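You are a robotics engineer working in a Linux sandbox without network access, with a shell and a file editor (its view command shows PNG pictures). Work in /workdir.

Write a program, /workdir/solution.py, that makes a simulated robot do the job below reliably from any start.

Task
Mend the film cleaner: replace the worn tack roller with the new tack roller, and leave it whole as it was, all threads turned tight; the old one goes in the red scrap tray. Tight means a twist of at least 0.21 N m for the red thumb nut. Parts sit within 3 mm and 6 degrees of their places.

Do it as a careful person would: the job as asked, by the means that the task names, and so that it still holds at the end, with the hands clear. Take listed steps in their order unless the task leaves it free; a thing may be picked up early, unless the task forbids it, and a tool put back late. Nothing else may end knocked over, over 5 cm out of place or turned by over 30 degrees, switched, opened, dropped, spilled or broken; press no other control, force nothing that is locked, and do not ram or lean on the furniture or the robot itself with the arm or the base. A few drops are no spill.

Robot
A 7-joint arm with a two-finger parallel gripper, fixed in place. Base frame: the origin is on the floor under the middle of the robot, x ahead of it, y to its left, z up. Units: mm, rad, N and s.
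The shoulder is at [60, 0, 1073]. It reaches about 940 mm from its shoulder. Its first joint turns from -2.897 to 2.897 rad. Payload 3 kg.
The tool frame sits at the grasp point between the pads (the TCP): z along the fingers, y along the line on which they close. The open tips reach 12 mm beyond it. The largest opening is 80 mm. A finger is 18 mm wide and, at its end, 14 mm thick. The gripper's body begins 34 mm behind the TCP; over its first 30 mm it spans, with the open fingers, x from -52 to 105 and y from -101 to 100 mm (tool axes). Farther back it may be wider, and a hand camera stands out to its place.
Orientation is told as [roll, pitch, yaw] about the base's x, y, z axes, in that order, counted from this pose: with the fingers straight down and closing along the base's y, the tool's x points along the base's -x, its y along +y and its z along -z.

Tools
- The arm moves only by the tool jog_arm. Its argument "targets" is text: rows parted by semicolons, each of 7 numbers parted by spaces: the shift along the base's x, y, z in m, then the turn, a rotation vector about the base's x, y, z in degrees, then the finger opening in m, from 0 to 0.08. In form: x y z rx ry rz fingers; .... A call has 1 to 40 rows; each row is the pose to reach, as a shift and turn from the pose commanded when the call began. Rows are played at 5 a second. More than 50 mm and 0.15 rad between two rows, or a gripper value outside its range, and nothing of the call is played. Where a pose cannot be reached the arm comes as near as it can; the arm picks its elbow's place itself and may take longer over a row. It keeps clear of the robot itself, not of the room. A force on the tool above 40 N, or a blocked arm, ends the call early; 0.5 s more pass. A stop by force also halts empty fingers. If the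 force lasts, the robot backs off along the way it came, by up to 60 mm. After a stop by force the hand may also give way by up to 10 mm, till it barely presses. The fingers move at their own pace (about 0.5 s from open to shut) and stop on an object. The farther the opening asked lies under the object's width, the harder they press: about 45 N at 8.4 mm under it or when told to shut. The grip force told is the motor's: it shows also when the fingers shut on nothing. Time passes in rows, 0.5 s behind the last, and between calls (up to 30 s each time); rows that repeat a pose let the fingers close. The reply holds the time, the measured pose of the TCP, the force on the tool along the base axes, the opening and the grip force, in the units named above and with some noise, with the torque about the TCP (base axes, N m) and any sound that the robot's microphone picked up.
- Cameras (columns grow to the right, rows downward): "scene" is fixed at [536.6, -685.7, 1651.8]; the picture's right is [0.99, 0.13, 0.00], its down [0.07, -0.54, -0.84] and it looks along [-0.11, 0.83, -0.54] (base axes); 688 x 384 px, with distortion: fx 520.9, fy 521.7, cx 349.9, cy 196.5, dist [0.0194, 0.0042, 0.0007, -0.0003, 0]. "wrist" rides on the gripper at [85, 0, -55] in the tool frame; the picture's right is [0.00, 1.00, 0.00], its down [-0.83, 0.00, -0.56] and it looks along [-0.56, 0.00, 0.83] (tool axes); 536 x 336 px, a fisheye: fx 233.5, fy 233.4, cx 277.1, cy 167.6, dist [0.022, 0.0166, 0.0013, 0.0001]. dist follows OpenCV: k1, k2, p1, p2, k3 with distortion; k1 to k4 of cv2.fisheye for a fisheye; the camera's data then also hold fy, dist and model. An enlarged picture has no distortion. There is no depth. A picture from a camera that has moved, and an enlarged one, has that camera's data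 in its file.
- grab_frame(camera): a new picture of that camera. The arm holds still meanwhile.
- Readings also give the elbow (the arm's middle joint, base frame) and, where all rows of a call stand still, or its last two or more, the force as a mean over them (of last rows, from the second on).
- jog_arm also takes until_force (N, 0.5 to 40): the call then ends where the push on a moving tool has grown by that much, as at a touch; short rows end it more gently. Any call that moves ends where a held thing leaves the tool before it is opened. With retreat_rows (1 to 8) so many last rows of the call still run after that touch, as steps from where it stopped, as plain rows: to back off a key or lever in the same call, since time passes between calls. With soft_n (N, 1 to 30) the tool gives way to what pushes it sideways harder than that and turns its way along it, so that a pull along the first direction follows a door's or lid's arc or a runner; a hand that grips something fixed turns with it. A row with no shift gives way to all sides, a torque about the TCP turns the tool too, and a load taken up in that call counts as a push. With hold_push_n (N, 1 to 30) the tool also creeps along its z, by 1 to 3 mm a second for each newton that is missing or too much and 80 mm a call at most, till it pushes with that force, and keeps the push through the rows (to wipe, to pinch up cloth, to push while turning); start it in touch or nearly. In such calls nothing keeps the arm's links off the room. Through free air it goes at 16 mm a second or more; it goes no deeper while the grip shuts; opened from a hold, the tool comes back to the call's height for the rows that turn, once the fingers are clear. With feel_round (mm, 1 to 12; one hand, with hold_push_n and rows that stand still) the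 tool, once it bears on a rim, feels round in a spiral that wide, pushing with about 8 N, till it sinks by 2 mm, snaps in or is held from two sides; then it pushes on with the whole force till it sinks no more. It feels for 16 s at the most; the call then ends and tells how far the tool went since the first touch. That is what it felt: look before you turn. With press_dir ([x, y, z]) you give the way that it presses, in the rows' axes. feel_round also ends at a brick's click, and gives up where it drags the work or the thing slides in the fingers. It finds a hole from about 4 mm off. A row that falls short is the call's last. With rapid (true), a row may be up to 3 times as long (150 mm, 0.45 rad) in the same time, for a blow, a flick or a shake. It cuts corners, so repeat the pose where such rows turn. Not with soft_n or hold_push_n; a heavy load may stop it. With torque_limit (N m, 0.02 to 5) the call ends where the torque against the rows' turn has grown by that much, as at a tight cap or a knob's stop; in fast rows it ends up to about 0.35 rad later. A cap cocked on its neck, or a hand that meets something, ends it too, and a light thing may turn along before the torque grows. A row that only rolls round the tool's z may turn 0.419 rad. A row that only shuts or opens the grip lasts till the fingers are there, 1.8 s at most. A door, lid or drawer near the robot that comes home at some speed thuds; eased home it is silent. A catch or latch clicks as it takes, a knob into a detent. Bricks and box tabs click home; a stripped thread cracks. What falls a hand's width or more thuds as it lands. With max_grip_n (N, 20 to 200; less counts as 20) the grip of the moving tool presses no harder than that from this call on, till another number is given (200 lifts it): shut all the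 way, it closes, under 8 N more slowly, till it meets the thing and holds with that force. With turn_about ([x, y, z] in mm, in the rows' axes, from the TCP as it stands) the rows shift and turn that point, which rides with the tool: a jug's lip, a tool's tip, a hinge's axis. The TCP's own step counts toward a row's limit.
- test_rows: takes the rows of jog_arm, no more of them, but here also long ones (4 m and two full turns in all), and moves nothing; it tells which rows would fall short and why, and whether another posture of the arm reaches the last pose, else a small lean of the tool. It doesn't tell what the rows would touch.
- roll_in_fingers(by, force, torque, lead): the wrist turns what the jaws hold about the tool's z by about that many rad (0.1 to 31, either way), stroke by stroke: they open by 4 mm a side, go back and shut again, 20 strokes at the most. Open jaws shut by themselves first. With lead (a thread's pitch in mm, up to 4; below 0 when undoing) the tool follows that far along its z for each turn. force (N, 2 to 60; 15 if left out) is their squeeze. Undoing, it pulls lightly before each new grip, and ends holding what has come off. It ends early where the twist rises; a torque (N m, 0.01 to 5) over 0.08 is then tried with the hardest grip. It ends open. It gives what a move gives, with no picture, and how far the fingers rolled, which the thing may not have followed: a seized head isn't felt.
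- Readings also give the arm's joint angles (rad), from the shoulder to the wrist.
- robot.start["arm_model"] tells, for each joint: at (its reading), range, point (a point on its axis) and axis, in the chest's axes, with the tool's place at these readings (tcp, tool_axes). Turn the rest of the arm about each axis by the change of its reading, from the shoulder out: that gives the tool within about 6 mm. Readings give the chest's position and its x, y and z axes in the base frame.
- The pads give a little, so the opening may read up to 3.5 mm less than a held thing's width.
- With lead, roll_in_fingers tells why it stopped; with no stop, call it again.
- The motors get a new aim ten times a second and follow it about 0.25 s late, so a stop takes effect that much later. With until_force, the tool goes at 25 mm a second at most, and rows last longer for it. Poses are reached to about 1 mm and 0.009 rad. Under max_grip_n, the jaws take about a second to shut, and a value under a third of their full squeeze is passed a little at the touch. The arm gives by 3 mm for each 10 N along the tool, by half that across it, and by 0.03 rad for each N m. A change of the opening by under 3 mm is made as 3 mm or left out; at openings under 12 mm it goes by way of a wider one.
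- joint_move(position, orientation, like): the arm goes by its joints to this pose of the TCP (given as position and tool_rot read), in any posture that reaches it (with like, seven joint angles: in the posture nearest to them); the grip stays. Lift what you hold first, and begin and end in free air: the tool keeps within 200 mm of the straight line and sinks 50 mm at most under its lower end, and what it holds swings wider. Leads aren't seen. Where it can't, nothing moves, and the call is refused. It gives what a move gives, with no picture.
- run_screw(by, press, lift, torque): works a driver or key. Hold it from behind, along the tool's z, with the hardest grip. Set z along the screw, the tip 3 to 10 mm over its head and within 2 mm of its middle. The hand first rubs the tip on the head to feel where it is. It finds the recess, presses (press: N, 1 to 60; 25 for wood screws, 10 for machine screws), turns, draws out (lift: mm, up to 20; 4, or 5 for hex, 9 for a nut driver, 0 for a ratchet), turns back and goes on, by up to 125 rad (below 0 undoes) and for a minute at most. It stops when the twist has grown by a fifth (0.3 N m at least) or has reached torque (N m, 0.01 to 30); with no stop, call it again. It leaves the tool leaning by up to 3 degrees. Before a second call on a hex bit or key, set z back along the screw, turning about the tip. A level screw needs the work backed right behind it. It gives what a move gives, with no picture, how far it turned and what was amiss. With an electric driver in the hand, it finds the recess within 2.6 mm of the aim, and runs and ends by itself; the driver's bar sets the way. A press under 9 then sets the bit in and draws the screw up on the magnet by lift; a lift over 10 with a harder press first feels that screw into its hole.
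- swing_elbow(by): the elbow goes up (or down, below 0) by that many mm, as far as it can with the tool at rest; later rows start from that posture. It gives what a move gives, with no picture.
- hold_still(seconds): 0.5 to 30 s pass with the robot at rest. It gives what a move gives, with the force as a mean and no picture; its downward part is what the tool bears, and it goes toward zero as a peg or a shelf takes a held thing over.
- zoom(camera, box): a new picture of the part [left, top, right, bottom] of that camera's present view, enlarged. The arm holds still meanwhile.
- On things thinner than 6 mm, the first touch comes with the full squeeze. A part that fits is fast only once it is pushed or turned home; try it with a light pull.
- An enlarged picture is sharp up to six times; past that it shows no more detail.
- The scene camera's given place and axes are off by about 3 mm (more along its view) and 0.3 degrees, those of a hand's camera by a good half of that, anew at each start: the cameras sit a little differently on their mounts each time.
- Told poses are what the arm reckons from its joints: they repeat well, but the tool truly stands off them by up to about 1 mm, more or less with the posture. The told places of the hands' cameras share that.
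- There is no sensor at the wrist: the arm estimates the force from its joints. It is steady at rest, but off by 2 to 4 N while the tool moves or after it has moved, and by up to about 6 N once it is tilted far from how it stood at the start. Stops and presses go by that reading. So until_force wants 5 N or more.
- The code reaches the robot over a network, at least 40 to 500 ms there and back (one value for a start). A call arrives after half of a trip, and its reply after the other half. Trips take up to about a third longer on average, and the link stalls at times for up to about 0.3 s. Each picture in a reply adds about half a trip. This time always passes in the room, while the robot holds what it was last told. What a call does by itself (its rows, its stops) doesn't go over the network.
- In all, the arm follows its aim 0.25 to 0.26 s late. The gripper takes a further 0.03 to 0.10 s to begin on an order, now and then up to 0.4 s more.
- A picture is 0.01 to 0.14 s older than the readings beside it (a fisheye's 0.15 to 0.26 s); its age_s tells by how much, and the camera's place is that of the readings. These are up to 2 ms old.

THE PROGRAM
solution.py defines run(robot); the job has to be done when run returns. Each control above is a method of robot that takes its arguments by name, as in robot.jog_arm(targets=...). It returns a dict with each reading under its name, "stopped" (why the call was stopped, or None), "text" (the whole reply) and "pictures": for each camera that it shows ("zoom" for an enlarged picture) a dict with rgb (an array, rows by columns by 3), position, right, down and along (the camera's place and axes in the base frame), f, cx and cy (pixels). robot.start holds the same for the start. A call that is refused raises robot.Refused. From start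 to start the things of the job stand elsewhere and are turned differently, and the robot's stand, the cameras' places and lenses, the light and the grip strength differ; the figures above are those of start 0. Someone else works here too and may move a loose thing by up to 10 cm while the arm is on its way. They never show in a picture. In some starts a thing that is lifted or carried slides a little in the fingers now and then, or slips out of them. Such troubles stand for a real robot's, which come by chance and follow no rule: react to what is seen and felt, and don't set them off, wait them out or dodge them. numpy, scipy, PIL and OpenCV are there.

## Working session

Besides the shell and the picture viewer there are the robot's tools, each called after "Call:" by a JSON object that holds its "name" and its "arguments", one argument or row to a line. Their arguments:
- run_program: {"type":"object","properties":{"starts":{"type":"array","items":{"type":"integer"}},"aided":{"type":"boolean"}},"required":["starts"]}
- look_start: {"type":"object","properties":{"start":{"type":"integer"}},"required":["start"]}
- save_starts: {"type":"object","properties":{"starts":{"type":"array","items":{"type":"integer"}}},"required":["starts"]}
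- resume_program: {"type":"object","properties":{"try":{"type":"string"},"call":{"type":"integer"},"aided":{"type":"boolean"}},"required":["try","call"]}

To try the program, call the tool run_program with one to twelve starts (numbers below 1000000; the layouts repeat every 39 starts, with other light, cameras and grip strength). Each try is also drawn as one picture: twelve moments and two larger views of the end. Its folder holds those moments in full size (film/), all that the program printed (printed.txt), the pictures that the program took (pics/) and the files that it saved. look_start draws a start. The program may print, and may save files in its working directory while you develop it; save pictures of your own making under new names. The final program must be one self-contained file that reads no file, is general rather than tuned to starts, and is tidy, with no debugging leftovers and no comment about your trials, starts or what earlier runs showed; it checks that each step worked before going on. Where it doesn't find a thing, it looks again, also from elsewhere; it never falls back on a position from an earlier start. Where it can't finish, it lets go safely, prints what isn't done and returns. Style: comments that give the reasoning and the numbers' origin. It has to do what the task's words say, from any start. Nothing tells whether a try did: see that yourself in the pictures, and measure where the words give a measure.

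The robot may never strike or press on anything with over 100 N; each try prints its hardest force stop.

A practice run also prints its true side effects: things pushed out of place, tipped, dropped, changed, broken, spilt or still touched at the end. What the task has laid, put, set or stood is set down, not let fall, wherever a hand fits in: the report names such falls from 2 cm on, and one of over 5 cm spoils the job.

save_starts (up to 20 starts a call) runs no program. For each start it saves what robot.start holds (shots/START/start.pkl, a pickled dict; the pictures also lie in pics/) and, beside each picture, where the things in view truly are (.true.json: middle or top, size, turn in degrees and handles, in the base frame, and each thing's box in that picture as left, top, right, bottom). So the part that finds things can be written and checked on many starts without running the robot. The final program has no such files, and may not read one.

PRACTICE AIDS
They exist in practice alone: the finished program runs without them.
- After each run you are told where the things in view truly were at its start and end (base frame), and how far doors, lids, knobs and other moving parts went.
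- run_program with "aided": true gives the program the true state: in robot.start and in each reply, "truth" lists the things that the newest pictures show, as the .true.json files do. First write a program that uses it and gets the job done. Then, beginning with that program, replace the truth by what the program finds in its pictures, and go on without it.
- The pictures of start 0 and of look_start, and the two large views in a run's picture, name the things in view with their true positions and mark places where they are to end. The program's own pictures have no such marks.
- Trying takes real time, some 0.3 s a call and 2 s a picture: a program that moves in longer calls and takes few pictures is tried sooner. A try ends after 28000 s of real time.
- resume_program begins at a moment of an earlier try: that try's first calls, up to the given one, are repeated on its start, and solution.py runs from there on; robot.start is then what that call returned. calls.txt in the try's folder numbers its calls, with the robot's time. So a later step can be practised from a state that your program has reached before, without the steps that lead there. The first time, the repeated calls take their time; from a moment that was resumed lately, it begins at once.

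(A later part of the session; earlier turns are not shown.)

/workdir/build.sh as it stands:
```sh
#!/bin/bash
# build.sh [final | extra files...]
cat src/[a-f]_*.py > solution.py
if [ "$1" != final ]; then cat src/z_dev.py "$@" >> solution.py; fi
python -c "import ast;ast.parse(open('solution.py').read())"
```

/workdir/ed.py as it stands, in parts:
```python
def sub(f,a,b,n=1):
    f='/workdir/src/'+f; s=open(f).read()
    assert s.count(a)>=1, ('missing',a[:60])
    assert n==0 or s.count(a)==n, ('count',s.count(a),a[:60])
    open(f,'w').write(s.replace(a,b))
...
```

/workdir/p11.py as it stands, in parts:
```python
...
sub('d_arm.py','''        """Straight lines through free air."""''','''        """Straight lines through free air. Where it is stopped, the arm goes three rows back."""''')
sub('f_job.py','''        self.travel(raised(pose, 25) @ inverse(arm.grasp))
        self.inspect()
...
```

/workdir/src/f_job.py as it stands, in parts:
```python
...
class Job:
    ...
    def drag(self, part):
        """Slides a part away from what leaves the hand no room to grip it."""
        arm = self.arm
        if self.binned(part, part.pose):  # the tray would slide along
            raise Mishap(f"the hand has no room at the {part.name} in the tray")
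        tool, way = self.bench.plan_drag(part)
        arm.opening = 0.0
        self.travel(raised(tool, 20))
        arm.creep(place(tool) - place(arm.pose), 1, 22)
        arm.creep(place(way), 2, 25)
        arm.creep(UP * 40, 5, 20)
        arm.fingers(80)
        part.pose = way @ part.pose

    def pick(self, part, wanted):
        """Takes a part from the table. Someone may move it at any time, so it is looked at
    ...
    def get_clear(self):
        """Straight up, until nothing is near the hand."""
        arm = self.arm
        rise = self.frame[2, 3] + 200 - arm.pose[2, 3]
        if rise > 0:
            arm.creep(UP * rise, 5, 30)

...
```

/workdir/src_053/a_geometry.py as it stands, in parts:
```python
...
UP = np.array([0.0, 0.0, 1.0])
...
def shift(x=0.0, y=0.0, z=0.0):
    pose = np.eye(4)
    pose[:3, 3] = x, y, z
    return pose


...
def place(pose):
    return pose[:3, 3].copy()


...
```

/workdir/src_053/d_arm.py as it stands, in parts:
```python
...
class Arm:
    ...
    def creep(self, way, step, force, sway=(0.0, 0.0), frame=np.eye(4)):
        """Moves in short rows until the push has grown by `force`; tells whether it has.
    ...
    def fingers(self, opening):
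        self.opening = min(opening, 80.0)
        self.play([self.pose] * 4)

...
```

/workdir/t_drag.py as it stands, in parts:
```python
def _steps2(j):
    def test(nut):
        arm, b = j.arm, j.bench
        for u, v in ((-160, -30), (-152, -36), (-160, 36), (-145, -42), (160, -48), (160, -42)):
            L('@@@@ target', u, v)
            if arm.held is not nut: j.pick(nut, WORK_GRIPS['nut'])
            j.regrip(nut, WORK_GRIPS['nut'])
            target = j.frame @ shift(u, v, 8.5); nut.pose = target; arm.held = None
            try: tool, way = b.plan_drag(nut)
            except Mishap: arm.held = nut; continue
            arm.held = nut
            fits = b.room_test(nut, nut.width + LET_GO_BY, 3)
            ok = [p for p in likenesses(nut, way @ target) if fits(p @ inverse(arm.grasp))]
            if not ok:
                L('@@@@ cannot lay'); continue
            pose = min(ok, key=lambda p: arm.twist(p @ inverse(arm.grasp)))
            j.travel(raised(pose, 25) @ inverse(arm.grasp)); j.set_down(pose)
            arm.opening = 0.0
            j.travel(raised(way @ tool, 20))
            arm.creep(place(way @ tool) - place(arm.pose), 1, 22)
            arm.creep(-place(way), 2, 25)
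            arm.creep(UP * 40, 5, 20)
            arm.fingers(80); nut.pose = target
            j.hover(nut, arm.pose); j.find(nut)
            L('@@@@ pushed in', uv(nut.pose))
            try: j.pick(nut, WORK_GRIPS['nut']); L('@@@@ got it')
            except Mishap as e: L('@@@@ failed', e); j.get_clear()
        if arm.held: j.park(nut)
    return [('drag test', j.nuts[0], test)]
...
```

```bash
cd /workdir && grep -v "route\|settle\|plan_pick\|swing_elbow" runs/060_start637/log.txt | cut -c1-170
```

```text
  982.7 #286 ===== left thumb nut
  982.7 #286 pick left thumb nut (15.0 -679.8 -733.8|r0.0 p0.0 y45.0)
  988.9 #289  spot left thumb nut True (-103.7 -165.6 8.5|r0.0 p0.0 y2.3) (1.0, 1.0) n 3 
 1001.0 #295  close_on left thumb nut 29.0 43.7 (-104.0 -165.9 14.7|r-0.1 p0.1 y-26.5)
 1003.0 #296 @@@@ target -160 -30
 1003.0 #296 plan_drag (-162.3 -34.0 28.3|r0.0 p-55.0 y60.0) [-20.55 -14.24   0.  ]
 1003.0 #296 @@@@ cannot lay
 1003.0 #296 @@@@ target -152 -36
 1003.0 #296 plan_drag (-156.7 -36.0 28.3|r0.0 p-55.0 y-0.0) [-24.93  -1.84   0.  ]
 1003.0 #296 @@@@ cannot lay
 1003.0 #296 @@@@ target -160 36
 1003.0 #296 plan_drag (-161.8 34.9 28.8|r0.0 p-45.0 y30.0) [-22.26  11.38   0.  ]
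 1003.0 #296 @@@@ cannot lay
 1003.0 #296 @@@@ target -145 -42
 1003.0 #296  !! plan_drag the hand has no room at the left thumb nut
 1003.0 #296 @@@@ target 160 -48
 1003.0 #296 plan_drag (160.0 -46.2 28.9|r-0.0 p-30.0 y90.0) [-18.92 -40.83   0.  ]
 1024.0 #298 set_down (175.5 -90.3 8.5|r0.0 p0.0 y-60.0)
 1025.8 #300  > jog_arm {'until_force': 7} stopped in row 13: FORCE [] [0.8, 1.0, 1.7] 29.0  z 754.7 j3,7 [-0.244, -0.981]   1029.3
 1064.1 #311 spot left thumb nut True (160.0 -49.2 8.5|r0.0 p0.0 y1.9) (1.0, 1.0) n 4 
 1064.1 #311 @@@@ pushed in (160.0 -49.2 8.5|r0.0 p0.0 y1.9)
 1064.1 #311 pick left thumb nut (15.0 -679.8 -733.8|r0.0 p0.0 y45.0)
 1068.4 #314  spot left thumb nut True (159.9 -49.3 8.5|r0.0 p0.0 y1.2) (0.9, 0.95) n 3 
 1068.4 #314  drag left thumb nut
 1068.4 #314   plan_drag (159.8 -45.0 28.4|r0.0 p20.0 y-88.8) [-18.92 -40.83   0.  ]
 1102.5 #323  spot left thumb nut True (177.1 -91.0 8.5|r0.0 p0.0 y-1.2) (1.0, 1.0) n 3 
 1115.1 #329  close_on left thumb nut 29.0 43.4 (177.3 -91.4 13.9|r0.2 p-0.1 y-59.0)
 1117.2 #330 @@@@ got it
 1117.2 #330 @@@@ target 160 -42
 1117.2 #330 plan_drag (160.0 -40.2 28.9|r-0.0 p-30.0 y90.0) [-18.85 -40.86   0.  ]
 1123.8 #332 set_down (175.6 -84.2 8.5|r0.0 p0.0 y-60.0)
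 1125.5 #334  > jog_arm {'until_force': 7} stopped in row 15: FORCE [] [0.7, 0.7, 0.4] 29.0  z 753.6 j3,7 [-0.037, -0.761]   1129.5
 1157.0 #342 > jog_arm {} stopped in row 1: the force on the tool passed its limit at  [] [3.9, -2.8, 3.4] 74.5  z 809.4 j3,7 [0.009, -2.786]   1158.5
 1162.7 #345 spot left thumb nut True (159.9 -42.5 8.5|r0.0 p0.0 y2.9) (0.96, 0.98) n 4 
 1162.7 #345 @@@@ pushed in (159.9 -42.5 8.5|r0.0 p0.0 y2.9)
 1162.7 #345 pick left thumb nut (15.0 -679.8 -733.8|r0.0 p0.0 y45.0)
 1167.0 #348  spot left thumb nut True (159.7 -42.6 8.5|r0.0 p0.0 y-1.1) (0.96, 0.98) n 3 
 1167.0 #348  drag left thumb nut
 1167.0 #348   plan_drag (159.7 -40.8 28.9|r0.0 p-30.0 y88.9) [-18.83 -40.87   0.  ]
 1199.8 #357  spot left thumb nut True (175.8 -85.3 8.5|r0.0 p0.0 y-1.0) (1.0, 1.0) n 3 
 1212.3 #363  close_on left thumb nut 29.0 43.7 (175.3 -85.2 13.3|r0.1 p0.2 y-59.6)
 1214.4 #364 @@@@ got it
 1214.4 #364 park left thumb nut
 1222.4 #368  inspect (285.2 -120.3 34.2|r-0.1 p0.2 y-44.8) (0.89, 0.95) n 2 hold [-1.  -0.   4.1] tool (284.5 -119.6 38.3|r0.0 p0.4 y-44.8) 
 1222.4 #368  set_down (285.0 -120.0 8.5|r0.0 p0.0 y-45.0)
 1224.8 #370   > jog_arm {'until_force': 7} stopped in row 14: FORCE [] [1.6, 2.2, -0.5] 29.0  z 753.2 j3,7 [0.236, -0.958]   1228.4
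 1236.9 #375  spot left thumb nut True (285.3 -118.9 8.5|r0.0 p0.0 y-0.3) (1.0, 1.0) n 3 
 1236.9 #375 get_clear
 1244.5 #377 end; real 159 cpu 26
```

```bash
cd /workdir && python - <<'P'
from ed import *
sub('f_job.py','''        arm.creep(UP * 40, 5, 20)
        arm.fingers(80)
        part.pose = way @ part.pose''','''        part.pose = way @ part.pose
        self.get_clear()
        arm.fingers(80)''')
s=open('t_drag.py').read()
s=s.replace("            arm.creep(UP * 40, 5, 20)\n","            j.get_clear()\n")
s=s.replace("(-160, -30), (-152, -36), (-160, 36), (-145, -42), (160, -48), (160, -42)","(-160, -30), (-152, -36), (-160, 36)")
s=s.replace("            fits = b.room_test","            way = shift(*(place(way) * 2.2))\n            fits = b.room_test")
open('t_drag.py','w').write(s)
P
./res.sh runs/054_start637 286 8 t_drag.py
```

```text
(no output)
```

Call:
{"name": "resume_program", "arguments": {
  "try": "054_start637",
  "call": 286
}}

```text
start 637: the program ran to its end; ended at 1467 s after 171 calls; force stops 0; side effects: none; picture: runs/061_start637/film.png
truly, at the start (base frame, mm): new tack roller middle [177.0, 604.0, 758.0], turned -40.0 degrees; white adhesive roll middle [470.0, 491.0, 837.0], turned -45.0 degrees; yellow bridge bar middle [470.0, 491.0, 862.0], turned -45.0 degrees; red thumb nut middle [391.0, 571.0, 877.0], turned -45.0 degrees; red thumb nut middle [549.0, 412.0, 877.0], turned -45.0 degrees; worn tack roller middle [470.0, 491.0, 801.0], turned -45.0 degrees; red scrap tray top [697.0, 308.0, 744.0], turned -45.0 degrees; leaflet middle [568.0, 749.0, 873.0], turned -45.0 degrees
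truly, at the end (base frame, mm): new tack roller middle [470.0, 492.0, 801.0], turned -45.0 degrees; white adhesive roll middle [471.0, 491.0, 837.0], turned -45.0 degrees; yellow bridge bar middle [469.0, 491.0, 862.0], turned -45.0 degrees; red thumb nut middle [290.0, 651.0, 749.0], turned 104.0 degrees; red thumb nut middle [502.0, 268.0, 749.0], turned 90.0 degrees; worn tack roller middle [697.0, 308.0, 762.0], turned -45.0 degrees; red scrap tray top [697.0, 308.0, 744.0], turned -45.0 degrees
Done: drag test.
```

```bash
cd /workdir && grep -v "route\|settle\|plan_pick\|swing_elbow" runs/061_start637/log.txt | cut -c1-170
```

```text
  982.7 #286 ===== left thumb nut
  982.7 #286 pick left thumb nut (15.0 -679.8 -733.8|r0.0 p0.0 y45.0)
  988.9 #289  spot left thumb nut True (-103.9 -165.0 8.5|r0.0 p0.0 y-2.1) (1.0, 1.0) n 3 
 1003.3 #297  close_on left thumb nut 29.2 43.8 (-103.8 -165.5 15.0|r0.3 p0.1 y-34.2)
 1005.4 #298 @@@@ target -160 -30
 1005.4 #298 plan_drag (-162.3 -34.0 28.3|r0.0 p-55.0 y60.0) [-20.55 -14.24   0.  ]
 1016.2 #300 set_down (-169.8 -84.1 8.5|r0.0 p0.0 y-120.0)
 1018.0 #302  > jog_arm {'until_force': 7} stopped in row 14: FORCE [] [1.9, 2.4, 0.4] 29.2  z 754.7 j3,7 [-0.298, 0.663]   1021.7
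 1051.5 #309 get_clear
 1065.2 #314 spot left thumb nut True (-161.7 -30.9 8.5|r0.0 p0.0 y-0.7) (0.99, 0.99) n 4 
 1065.2 #314 @@@@ pushed in (-161.7 -30.9 8.5|r0.0 p0.0 y-0.7)
 1065.2 #314 pick left thumb nut (15.0 -679.8 -733.8|r0.0 p0.0 y45.0)
 1069.5 #317  spot left thumb nut True (-161.7 -30.9 8.5|r0.0 p0.0 y-1.5) (0.99, 0.99) n 3 
 1069.5 #317  drag left thumb nut
 1069.5 #317   plan_drag (-161.1 -29.9 28.9|r0.0 p32.0 y-121.5) [-20.51 -14.3    0.  ]
 1093.0 #321   get_clear
 1110.8 #327  spot left thumb nut True (-165.6 -56.4 8.5|r0.0 p0.0 y-1.4) (1.0, 1.0) n 3 
 1125.8 #334  close_on left thumb nut 29.0 43.9 (-166.4 -56.6 17.3|r0.2 p15.2 y-151.6)
 1127.9 #335 @@@@ got it
 1127.9 #335 @@@@ target -152 -36
 1127.9 #335 park left thumb nut (15.0 -679.8 -733.8|r0.0 p0.0 y45.0)
 1135.6 #339  inspect (-239.7 -15.2 32.6|r0.1 p0.1 y-135.1) (0.87, 0.94) n 2 hold [ 0.3 -0.   8.3] tool (-240.0 -15.4 40.9|r0.3 p15.3 y-135.0) 
 1135.6 #339  set_down (-240.0 -15.0 8.5|r0.0 p0.0 y-135.0)
 1137.9 #341   > jog_arm {'until_force': 7} stopped in row 16: FORCE [] [1.7, 0.6, 2.9] 29.0  z 757.1 j3,7 [-0.168, 1.506]   1141.9
 1150.4 #346  spot left thumb nut True (-239.9 -13.9 8.5|r0.0 p0.0 y-0.6) (1.0, 1.0) n 3 
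 1150.4 #346 pick left thumb nut (15.0 -679.8 -733.8|r0.0 p0.0 y45.0)
 1159.5 #349  spot left thumb nut True (-240.0 -13.3 8.5|r0.0 p0.0 y2.3) (1.0, 1.0) n 3 
 1172.9 #356  close_on left thumb nut 28.5 43.9 (-239.8 -13.4 14.2|r0.1 p0.0 y-31.1)
 1175.0 #357 plan_drag (-156.7 -36.0 28.3|r0.0 p-55.0 y-0.0) [-24.93  -1.84   0.  ]
 1182.9 #359 set_down (-187.9 -77.6 8.5|r0.0 p0.0 y-0.0)
 1184.7 #361  > jog_arm {'until_force': 7} stopped in row 16: FORCE [] [1.9, 1.6, 1.4] 28.5  z 754.1 j3,7 [0.386, -0.81]   1188.7
 1208.0 #366 get_clear
 1221.7 #371 spot left thumb nut True (-154.2 -35.9 8.5|r0.0 p0.0 y4.1) (0.94, 0.98) n 4 
 1221.7 #371 @@@@ pushed in (-154.2 -35.9 8.5|r0.0 p0.0 y4.1)
 1221.7 #371 pick left thumb nut (15.0 -679.8 -733.8|r0.0 p0.0 y45.0)
 1226.1 #374  spot left thumb nut True (-154.4 -36.2 8.5|r0.0 p0.0 y3.1) (0.97, 0.99) n 3 
 1226.1 #374  drag left thumb nut
 1226.1 #374   plan_drag (-158.3 -38.8 28.3|r0.0 p-55.0 y33.1) [-20.62 -14.13   0.  ]
 1244.1 #377   get_clear
 1259.9 #382  spot left thumb nut True (-159.1 -60.4 8.5|r0.0 p0.0 y1.0) (0.96, 0.98) n 3 
 1274.0 #389  close_on left thumb nut 28.5 44.2 (-159.1 -61.1 16.1|r-0.1 p-15.2 y3.2)
 1276.0 #390 @@@@ got it
 1276.0 #390 @@@@ target -160 36
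 1276.0 #390 park left thumb nut (15.0 -679.8 -733.8|r0.0 p0.0 y45.0)
 1284.8 #394  inspect (-119.2 -165.5 34.6|r-0.0 p0.1 y0.3) (0.92, 0.96) n 2 hold [0.3 0.  7.5] tool (-118.9 -165.4 42.2|r-0.1 p-15.1 y0.3) 
 1284.8 #394  set_down (-120.0 -165.0 8.5|r0.0 p0.0 y-0.0)
 1287.3 #396   > jog_arm {'until_force': 7} stopped in row 15: FORCE [] [1.8, 1.0, 1.9] 28.5  z 755.7 j3,7 [0.18, -0.621]   1291.0
 1299.4 #401  spot left thumb nut True (-119.7 -165.0 8.5|r0.0 p0.0 y1.3) (1.0, 1.0) n 3 
 1299.4 #401 pick left thumb nut (15.0 -679.8 -733.8|r0.0 p0.0 y45.0)
 1304.7 #404  spot left thumb nut True (-119.6 -164.7 8.5|r0.0 p0.0 y1.6) (1.0, 1.0) n 3 
 1317.0 #410  close_on left thumb nut 28.5 44.0 (-120.6 -165.2 14.4|r-0.1 p0.0 y-29.5)
 1319.1 #411 plan_drag (-161.8 34.9 28.8|r0.0 p-45.0 y30.0) [-22.26  11.38   0.  ]
 1329.9 #413 set_down (-212.3 19.1 8.5|r0.0 p0.0 y30.0)
 1331.7 #415  > jog_arm {'until_force': 7} stopped in row 14: FORCE [] [2.1, 0.8, 0.0] 28.5  z 754.1 j3,7 [0.387, -1.463]   1335.4
 1354.9 #420 get_clear
 1368.2 #425 spot left thumb nut True (-160.7 36.7 8.5|r0.0 p0.0 y0.6) (0.79, 0.9) n 4 
 1368.2 #425 @@@@ pushed in (-160.7 36.7 8.5|r0.0 p0.0 y0.6)
 1368.2 #425 pick left thumb nut (15.0 -679.8 -733.8|r0.0 p0.0 y45.0)
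 1372.5 #428  spot left thumb nut True (-160.6 36.8 8.5|r0.0 p0.0 y-0.4) (0.76, 0.88) n 3 
 1372.5 #428  drag left thumb nut
 1372.5 #428   plan_drag (-162.5 35.8 28.8|r0.0 p-45.0 y29.6) [-22.26  11.37   0.  ]
 1388.3 #431   get_clear
 1406.9 #436  spot left thumb nut True (-184.6 29.0 8.5|r0.0 p0.0 y-1.2) (1.0, 1.0) n 3 
 1431.9 #443  close_on left thumb nut 28.3 43.9 (-184.0 29.2 16.3|r-0.2 p15.3 y-151.9)
 1434.0 #444 @@@@ got it
 1434.0 #444 park left thumb nut
 1442.1 #448  inspect (-240.1 -15.0 33.8|r0.1 p-0.1 y-134.9) (0.98, 0.99) n 2 hold [-0.6  0.   7.3] tool (-239.7 -14.6 41.1|r-0.1 p15.2 y-134.9) 
 1442.1 #448  set_down (-240.0 -15.0 8.5|r0.0 p0.0 y-135.0)
 1444.4 #450   > jog_arm {'until_force': 7} stopped in row 15: FORCE [] [2.4, 1.5, 1.2] 28.3  z 756.2 j3,7 [-0.258, 1.426]   1448.3
 1456.8 #455  spot left thumb nut True (-239.6 -14.9 8.5|r0.0 p0.0 y-0.6) (1.0, 1.0) n 3 
 1456.8 #455 get_clear
 1466.4 #457 end; real 291 cpu 37
```

```bash
cd /workdir && ./build.sh final && awk 'length>120' solution.py; python -m pyflakes solution.py 2>&1 | head; python - <<'P'
import ast,re,collections
s=open('solution.py').read(); t=ast.parse(s)
names=[n.name for n in ast.walk(t) if isinstance(n,(ast.FunctionDef,ast.ClassDef))]
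names+= [x.id for n in t.body if isinstance(n,ast.Assign) for tg in n.targets for x in ast.walk(tg) if isinstance(x,ast.Name)]
for n in set(names):
    if len(re.findall(r'\b'+n+r'\b',s))<2: print('unused',n)
P
grep -n -i "trial\|start [0-9]\|earlier\|batch\|truth\|debug\|open(" solution.py; wc solution.py; cat src/c_vision.py
```

```text
python3.13: No module named pyflakes
 1793 11804 91011 solution.py
# ======================================================================================
# Seeing
# ======================================================================================

# The hand camera's told seat on the tool; the program measures how far it is off.
MOUNT = np.array([[0, -0.8269, -0.5624, 85], [1, 0, 0, 0], [0, -0.5624, 0.8269, -55], [0, 0, 0, 1.0]])
# Mixes of red, green and blue that are higher on a part than beside it. They are linear,
# so blur does not shift an edge. Red is weighted to be 0 on the yellow bar.
HUES = {"red": (1, -1.3, 0), "not red": (-1, 1.3, 0), "yellow": (0, 1, -1), "blue": (-1, 0, 1),
        "dark": (-0.5, -0.5, -0.5)}


class View:
    """A picture, its camera's pose, and boxes (pose, low, high) that hide things in it."""

    def __init__(self, picture, pose=None, screens=()):
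        self.picture, self.pose, self.screens = picture, pose, list(screens)
        if pose is None:
            self.pose = shift(*picture["position"])
            self.pose[:3, :3] = np.array([picture[name] for name in ("right", "down", "along")]).T
        # The palest third of a picture is table, walls and robot: that is taken for white.
        rgb = picture["rgb"].astype(np.float32)
        pale = rgb.min(axis=-1)
        self.colour = rgb / (np.median(rgb[pale >= np.percentile(pale, 70)], axis=0) + 1)

    def project(self, points):
        """Pixels of points, by OpenCV's lens models; -1 where they are not in the picture."""
        p = self.picture
        x, y, z = np.moveaxis(moved(inverse(self.pose), points), -1, 0)
        if p["model"] == "fisheye":
            across = np.hypot(x, y) + 1e-9
            angle = np.arctan2(across, z)
            scale = angle * np.polyval([*p["dist"][::-1], 1], angle ** 2) / across
            x, y, good = x * scale, y * scale, angle < 62 * DEG  # farther out it is black
        else:
            x, y = x / np.maximum(z, 1), y / np.maximum(z, 1)
            k1, k2, p1, p2, k3 = p["dist"]
            r2 = np.minimum(x * x + y * y, 2)
            scale, good = np.polyval([k3, k2, k1, 1], r2), (z > 1) & (r2 < 2)
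            x, y = (x * scale + 2 * p1 * x * y + p2 * (r2 + 2 * x * x),
                    y * scale + 2 * p2 * x * y + p1 * (r2 + 2 * y * y))
        # cx and cy count from a pixel's corner, OpenCV counts from its middle.
        pixels = np.stack([p["f"] * x + p["cx"], p["fy"] * y + p["cy"]], axis=-1) - 0.5
        good &= ((pixels >= 0) & (pixels <= np.subtract(self.colour.shape[1::-1], 1))).all(axis=-1)
        return np.where(good[..., None], pixels, -1).astype(np.float32)

    def rays(self, pixels):
        """The directions (base frame) in which pixels look."""
        p = self.picture
        lens = np.array([[p["f"], 0, p["cx"]], [0, p["fy"], p["cy"]], [0, 0, 1]])
        undistort = cv2.fisheye.undistortPoints if p["model"] == "fisheye" else cv2.undistortPoints
        flat = undistort(pixels[:, None] + 0.5, lens, np.array(p["dist"], float))[:, 0]
        return unit(np.c_[flat, np.ones(len(flat))] @ self.pose[:3, :3].T)

    def sample(self, grid):
        """Colours at a grid of points, and which of the points are in plain sight."""
        pixels = self.project(grid)
        seen = pixels[..., 0] >= 0
        for pose, low, high in self.screens:
            back = inverse(pose)
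            seen[seen] = ~box_between(moved(back, place(self.pose)), moved(back, grid[seen]), low, high)
        return cv2.remap(self.colour, pixels, None, cv2.INTER_LINEAR), seen

    def behind(self, screens):
        """The same view with more things in the way."""
        view = copy.copy(self)
        view.screens = self.screens + list(screens)
        return view


def outline(solid, eye, count=72):
    """Points on a solid's outline as seen from the eye, with the ways along it and outward."""
    middle = solid.middle
    rays = unit(solid.corners - eye)
    ahead = unit(rays[np.argmax(solid.corners[:, 0])] + rays[np.argmin(solid.corners[:, 0])] + unit(middle - eye))
    flat = rays @ np.linalg.svd(ahead[None])[2][1:].T / np.maximum(rays @ ahead, 0.02)[:, None]
    ring = solid.corners[ConvexHull(flat, qhull_options="QJ").vertices]
    sides = np.roll(ring, -1, axis=0) - ring
    # Long sides get fewer points than their due, so that a part's short ends have their say.
    lengths = np.linalg.norm(sides, axis=1)
    lengths = np.minimum(lengths, np.sqrt(40 * lengths))
    ends = np.cumsum(lengths)
    at = (np.arange(count) + 0.5) / count * ends[-1]
    i = np.searchsorted(ends, at)
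    points = ring[i] + sides[i] * (1 - (ends[i] - at) / lengths[i])[:, None]
    outward = unit(np.cross(sides[i], points - eye))
    outward *= np.sign(np.sum(outward * (points - middle), axis=1))[:, None]
    return points, unit(sides[i]), outward


def find_edges(view, solids, pose, reach):
    """Looks for each solid's outline up to `reach` mm (3 px at least) beside where it should be.

    Gives for each solid: how many outline points are in sight, those at which an edge was
    found, the normals of the planes through the camera in which these edges lie, and the
    width of a pixel there.
    """
    eye = moved(inverse(pose), place(view.pose))
    steps = np.linspace(-1, 1, 41)
    found = []
    for solid in solids:
        points, along, outward = outline(solid, eye)
        pixel = np.linalg.norm(points - eye, axis=1) / view.picture["f"]
        span = np.maximum(reach, 3 * pixel)
        lines = points[:, None] + outward[:, None] * np.outer(span, steps)[..., None]
        colour, seen = view.sample(moved(pose, lines))
        clear = seen[:, 12:29].all(axis=1)
        for other in solids:
            if other is not solid and not other.hole:
                clear &= ~box_between(eye, points, *other.cover)
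        clear &= clear.mean() > 0.2  # scraps of a mostly hidden outline only catch wrong edges
        # The slope is smoothed over about a pixel and scaled to the height of the step.
        blur = max(1.0, 16 * np.median(pixel / span))
        slope = ndimage.gaussian_filter1d(colour, blur, axis=1, order=1, mode="nearest") * blur * 2.5
        if solid.hue == "any":
            fall = np.linalg.norm(slope, axis=-1)
        else:
            fall = slope @ HUES[solid.hue] * (1 if solid.hole else -1)
        fall *= ndimage.minimum_filter1d(seen, 2 * int(2 * blur) + 1, axis=1)
        before, here, after = fall[:, :-2], fall[:, 1:-1], fall[:, 2:]
        peaks = here * (here >= np.maximum(before, after)) * (np.minimum(before, after) > 0)
        best = np.arange(len(points)), np.argmax(np.minimum(peaks, 0.3) * np.exp(-steps[1:-1] ** 2), axis=1)
        good = clear & (peaks[best] > 0.035)  # above the grain
        between = (before - after)[best] / np.minimum(before - 2 * here + after, -1e-9)[best] / 2
        offset = span * (steps[1:-1][best[1]] + between / 20)
        normals = unit(np.cross(along, points + outward * offset[:, None] - eye))
        normals = normals @ (inverse(view.pose) @ pose)[:3, :3].T
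        found.append((clear.sum(), points[good], normals[good], pixel[good]))
    return found


# What a fit gives: the pose, the share of the outline that was found (for the worst solid, and
# for all solids and holes together), and the correction to the camera's seat.
Match = collections.namedtuple("Match", "pose share overall fix")


def fit(views, solids, pose, spread, reaches=(8, 4, 2, 1.2), mount_spread=(0,) * 6):
    """Moves a part's pose until its outline lies on the edges in the pictures.

    `spread` tells how far each of the six freedoms (the part's axes) may be off; with
    `mount_spread` the camera's seat on the hand is fitted too.
    """
    spread = np.r_[spread, mount_spread]
    free = spread > 0

    def state(values):
        step = np.zeros(12)
        step[free] = values * spread[free]
        return pose @ nudge(step[:6]), nudge(step[6:])

    def misses(values, edges):
        """Distances from the edges, in units of their noise: 0.2 mm and a third of a pixel."""
        part, fix = state(values)
        to_cameras = [inverse(view.pose @ fix) @ part for view in views]
        return [[np.sum(moved(to_camera, points) * normals, axis=1) / np.hypot(0.2, 0.35 * pixel)
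                 for _, points, normals, pixel in found] for to_camera, found in zip(to_cameras, edges)]

    def residuals(values, edges, scale):
        """Far misses count less (Cauchy). Neighbouring points err alike, so the spread counts thrice."""
        miss = np.concatenate([*itertools.chain(*misses(values, edges))]) / scale
        return np.r_[np.sign(miss) * scale * np.sqrt(np.log1p(miss ** 2)), np.sqrt(3) * values]

    values = np.zeros(free.sum())
    for reach in reaches:
        part, fix = state(values)
        edges = []
        for view in map(copy.copy, views):
            view.pose = view.pose @ fix
            edges.append(find_edges(view, solids, part, reach))
        values = least_squares(residuals, values, args=(edges, reach), method="lm", max_nfev=150).x
    hits = np.sum([[np.sum(np.abs(miss) < 3) for miss in row] for row in misses(values, edges)], axis=0)
    tried = np.sum([[entry[0] for entry in found] for found in edges], axis=0)
    shares = [hit / n for hit, n, solid in zip(hits, tried, solids) if n and not solid.hole]
    part, fix = state(values)
    return Match(part, min(shares, default=0.0), hits.sum() / max(tried.sum(), 1), fix)


def best_match(matches, good):
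    """The first match with a good share, or else the best one. Later ones are not worked out."""
    best = Match(None, 0.0, 0.0, None)
    for match in matches:
        if match.share > best.share:
            best = match
        if best.share > good:
            break
    return best


def ramp(value, none, full):
    return np.clip((value - none) / (full - none), 0, 1)


def colour_maps(colour):
    """How much each pixel is of each colour, from 0 to 1. Shares of the sum are proof against shade."""
    r, g, b = np.moveaxis(colour, -1, 0)
    total = r + g + b + 0.1
    maps = {"red": ramp((r - np.maximum(g, b)) / total, 0.12, 0.22),
            "yellow": ramp((np.minimum(r, g) - b) / total, 0.14, 0.22),
            "blue": ramp((b - r) / total, 0.2, 0.32)}
    # The light is uneven, so dark and white are what stands out within 17 pixels or cells.
    plain, window = 1 - np.maximum.reduce(list(maps.values())), np.ones((17, 17), np.uint8)
    maps["dark"] = plain * ramp(total / cv2.morphologyEx(total, cv2.MORPH_CLOSE, window), 0.85, 0.6)
    maps["white"] = plain * ramp(total / cv2.morphologyEx(total, cv2.MORPH_OPEN, window), 1.1, 1.3)
    # The worn roller is as grey as the table, but has brown and blue patches.
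    tint = (b - r) / total
    patches = cv2.blur(np.abs(tint - cv2.medianBlur(tint, 5)), (5, 5))
    maps["mottled"] = cv2.erode(plain, window[:3, :3]) * ramp(patches, 0.003, 0.009)
    return maps


def find_machine(view, shoulder):
    """The machine's pose from one picture, or None.

    Each yellow patch is tried as the bar, whose length gives its distance. The bars drawn on
    the instruction card are small, so they come out far beyond the arm's reach.
    """
    yellow = (colour_maps(view.colour)["yellow"] > 0.5).astype(np.uint8)
    _, labels, stats, _ = cv2.connectedComponentsWithStats(yellow)
    best, best_share = None, 0.5
    for label in 1 + np.argsort(-stats[1:, cv2.CC_STAT_AREA])[:8]:
        rays = view.rays(np.argwhere(labels == label)[:, ::-1])
        if len(rays) < 40 or rays[:, 2].max() > -0.1:
            continue
        flat = rays / -rays[:, 2:]
        way = np.linalg.svd(flat - flat.mean(axis=0), full_matrices=False)[2][0]
        first, last = np.percentile(flat @ way, (1, 99))
        middle = flat.mean(axis=0) + way * ((first + last) / 2 - flat.mean(axis=0) @ way)
        middle = place(view.pose) + middle * 250 / (last - first)
        if np.linalg.norm(middle - shoulder) > 1100:
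            continue
        way *= np.sign(np.cross(way, middle - shoulder)[2])
        guess = level(middle - UP * BAR_SEAT, np.arctan2(way[1], way[0]))
        match = fit([view], MACHINE_TOP, guess, (60, 60, 60, 0, 0, 0.1), (14, 10, 6, 3, 2))
        if match.share > best_share:
            best, best_share = match.pose, match.share
    return best


CELL = 3.0  # of all maps of the table


def cells(middle, half):
    spans = (np.arange(m - h, m + h, CELL) for m, h in zip(middle, half))
    return np.stack(np.meshgrid(*spans, indexing="ij"), axis=-1)


class TopView:
    """Pictures laid onto a level plane of the machine's frame. The table's colour is made 1."""

    def __init__(self, views, frame, grid, height):
        self.frame, self.grid, self.height = frame, grid, height
        points = moved(frame, np.dstack([grid, np.full(grid.shape[:2], height)]))
        self.colours, weights = [], []
        for view in views:
            colour, seen = view.sample(points)
            # Steep sight counts most: there things hide the least of the table.
            weight = seen * unit(place(view.pose) - points)[..., 2] ** 8
            # Each picture has its own exposure. Most of the grey under the camera is table.
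            grey = (weight > 0.1 * weight.max()) & (np.ptp(colour, axis=-1) < 0.25 * colour.mean(axis=-1))
            self.colours.append(colour / (np.median(colour[grey], axis=0) if grey.any() else 1))
            weights.append(weight)
        self.seen = np.sum(weights, axis=0) > 1e-5
        self.weights = (weights / (np.sum(weights, axis=0) + 1e-12)).astype(np.float32)

    def bare(self):
        """How much each cell shows the table's own colour, shaded or not, and no edge."""
        votes = 0
        for colour, weight in zip(self.colours, self.weights):
            ratio = np.log(cv2.GaussianBlur(colour, (0, 0), 1) + 0.02)
            light = ratio.mean(axis=-1)
            even = (np.ptp(ratio, axis=-1) < 0.13) & (np.hypot(*np.gradient(light)) < 0.03)
            votes = votes + weight * (even & (light > -0.5) & (light < 0.3))
        return votes

    def candidates(self, part, allowed):
        """Poses in the allowed cells at which the part's marks stand out, the best first."""
        blend = np.einsum("vxy,vxyc->xyc", self.weights, self.colours)
        maps = colour_maps(np.where(self.seen[..., None], blend, 1).astype(np.float32))
        # A part that is half hidden rather goes on out of sight than over bare table.
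        # Blur makes the score peak where a mark lies in the middle of its patch.
        maps = {name: cv2.GaussianBlur(np.where(self.seen, values, 0.25), (0, 0), 1.5) for name, values in maps.items()}
        count = int((np.hypot(*part.half[:2]) + 25) / CELL)
        x, y = np.mgrid[-count:count + 1, -count:count + 1] * CELL
        yaws = [0.0] if part.kind == "nut" else np.arange(0, 180, 5) * DEG
        scores = []
        for yaw in yaws:
            along, across, marks = x * np.cos(yaw) + y * np.sin(yaw), y * np.cos(yaw) - x * np.sin(yaw), []
            for colour, at, length, width in part.marks:
                out = np.maximum(np.abs(along - at) - length, np.abs(across) - width)
                inside, around = out <= 0, (out > 10) & (out < 22)
                kernel = inside / inside.sum() - around / around.sum()
                marks.append(cv2.filter2D(maps[colour], -1, kernel, borderType=cv2.BORDER_CONSTANT))
            scores.append((np.min(marks, axis=0) + np.mean(marks, axis=0)) / 2)
        score, which = np.max(scores, axis=0) * allowed, np.argmax(scores, axis=0)
        for _ in range(4):
            cell = np.unravel_index(np.argmax(score), score.shape)
            if score[cell] < 0.25:
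                return
            yield self.frame @ level((*self.grid[cell], self.height), yaws[which[cell]])
            score[np.linalg.norm(self.grid - self.grid[cell], axis=-1) < 25] = 0
```

```bash
cd /workdir && rm -rf src_061 && cp -r src src_061 && ./build.sh
```

```text
(no output)
```

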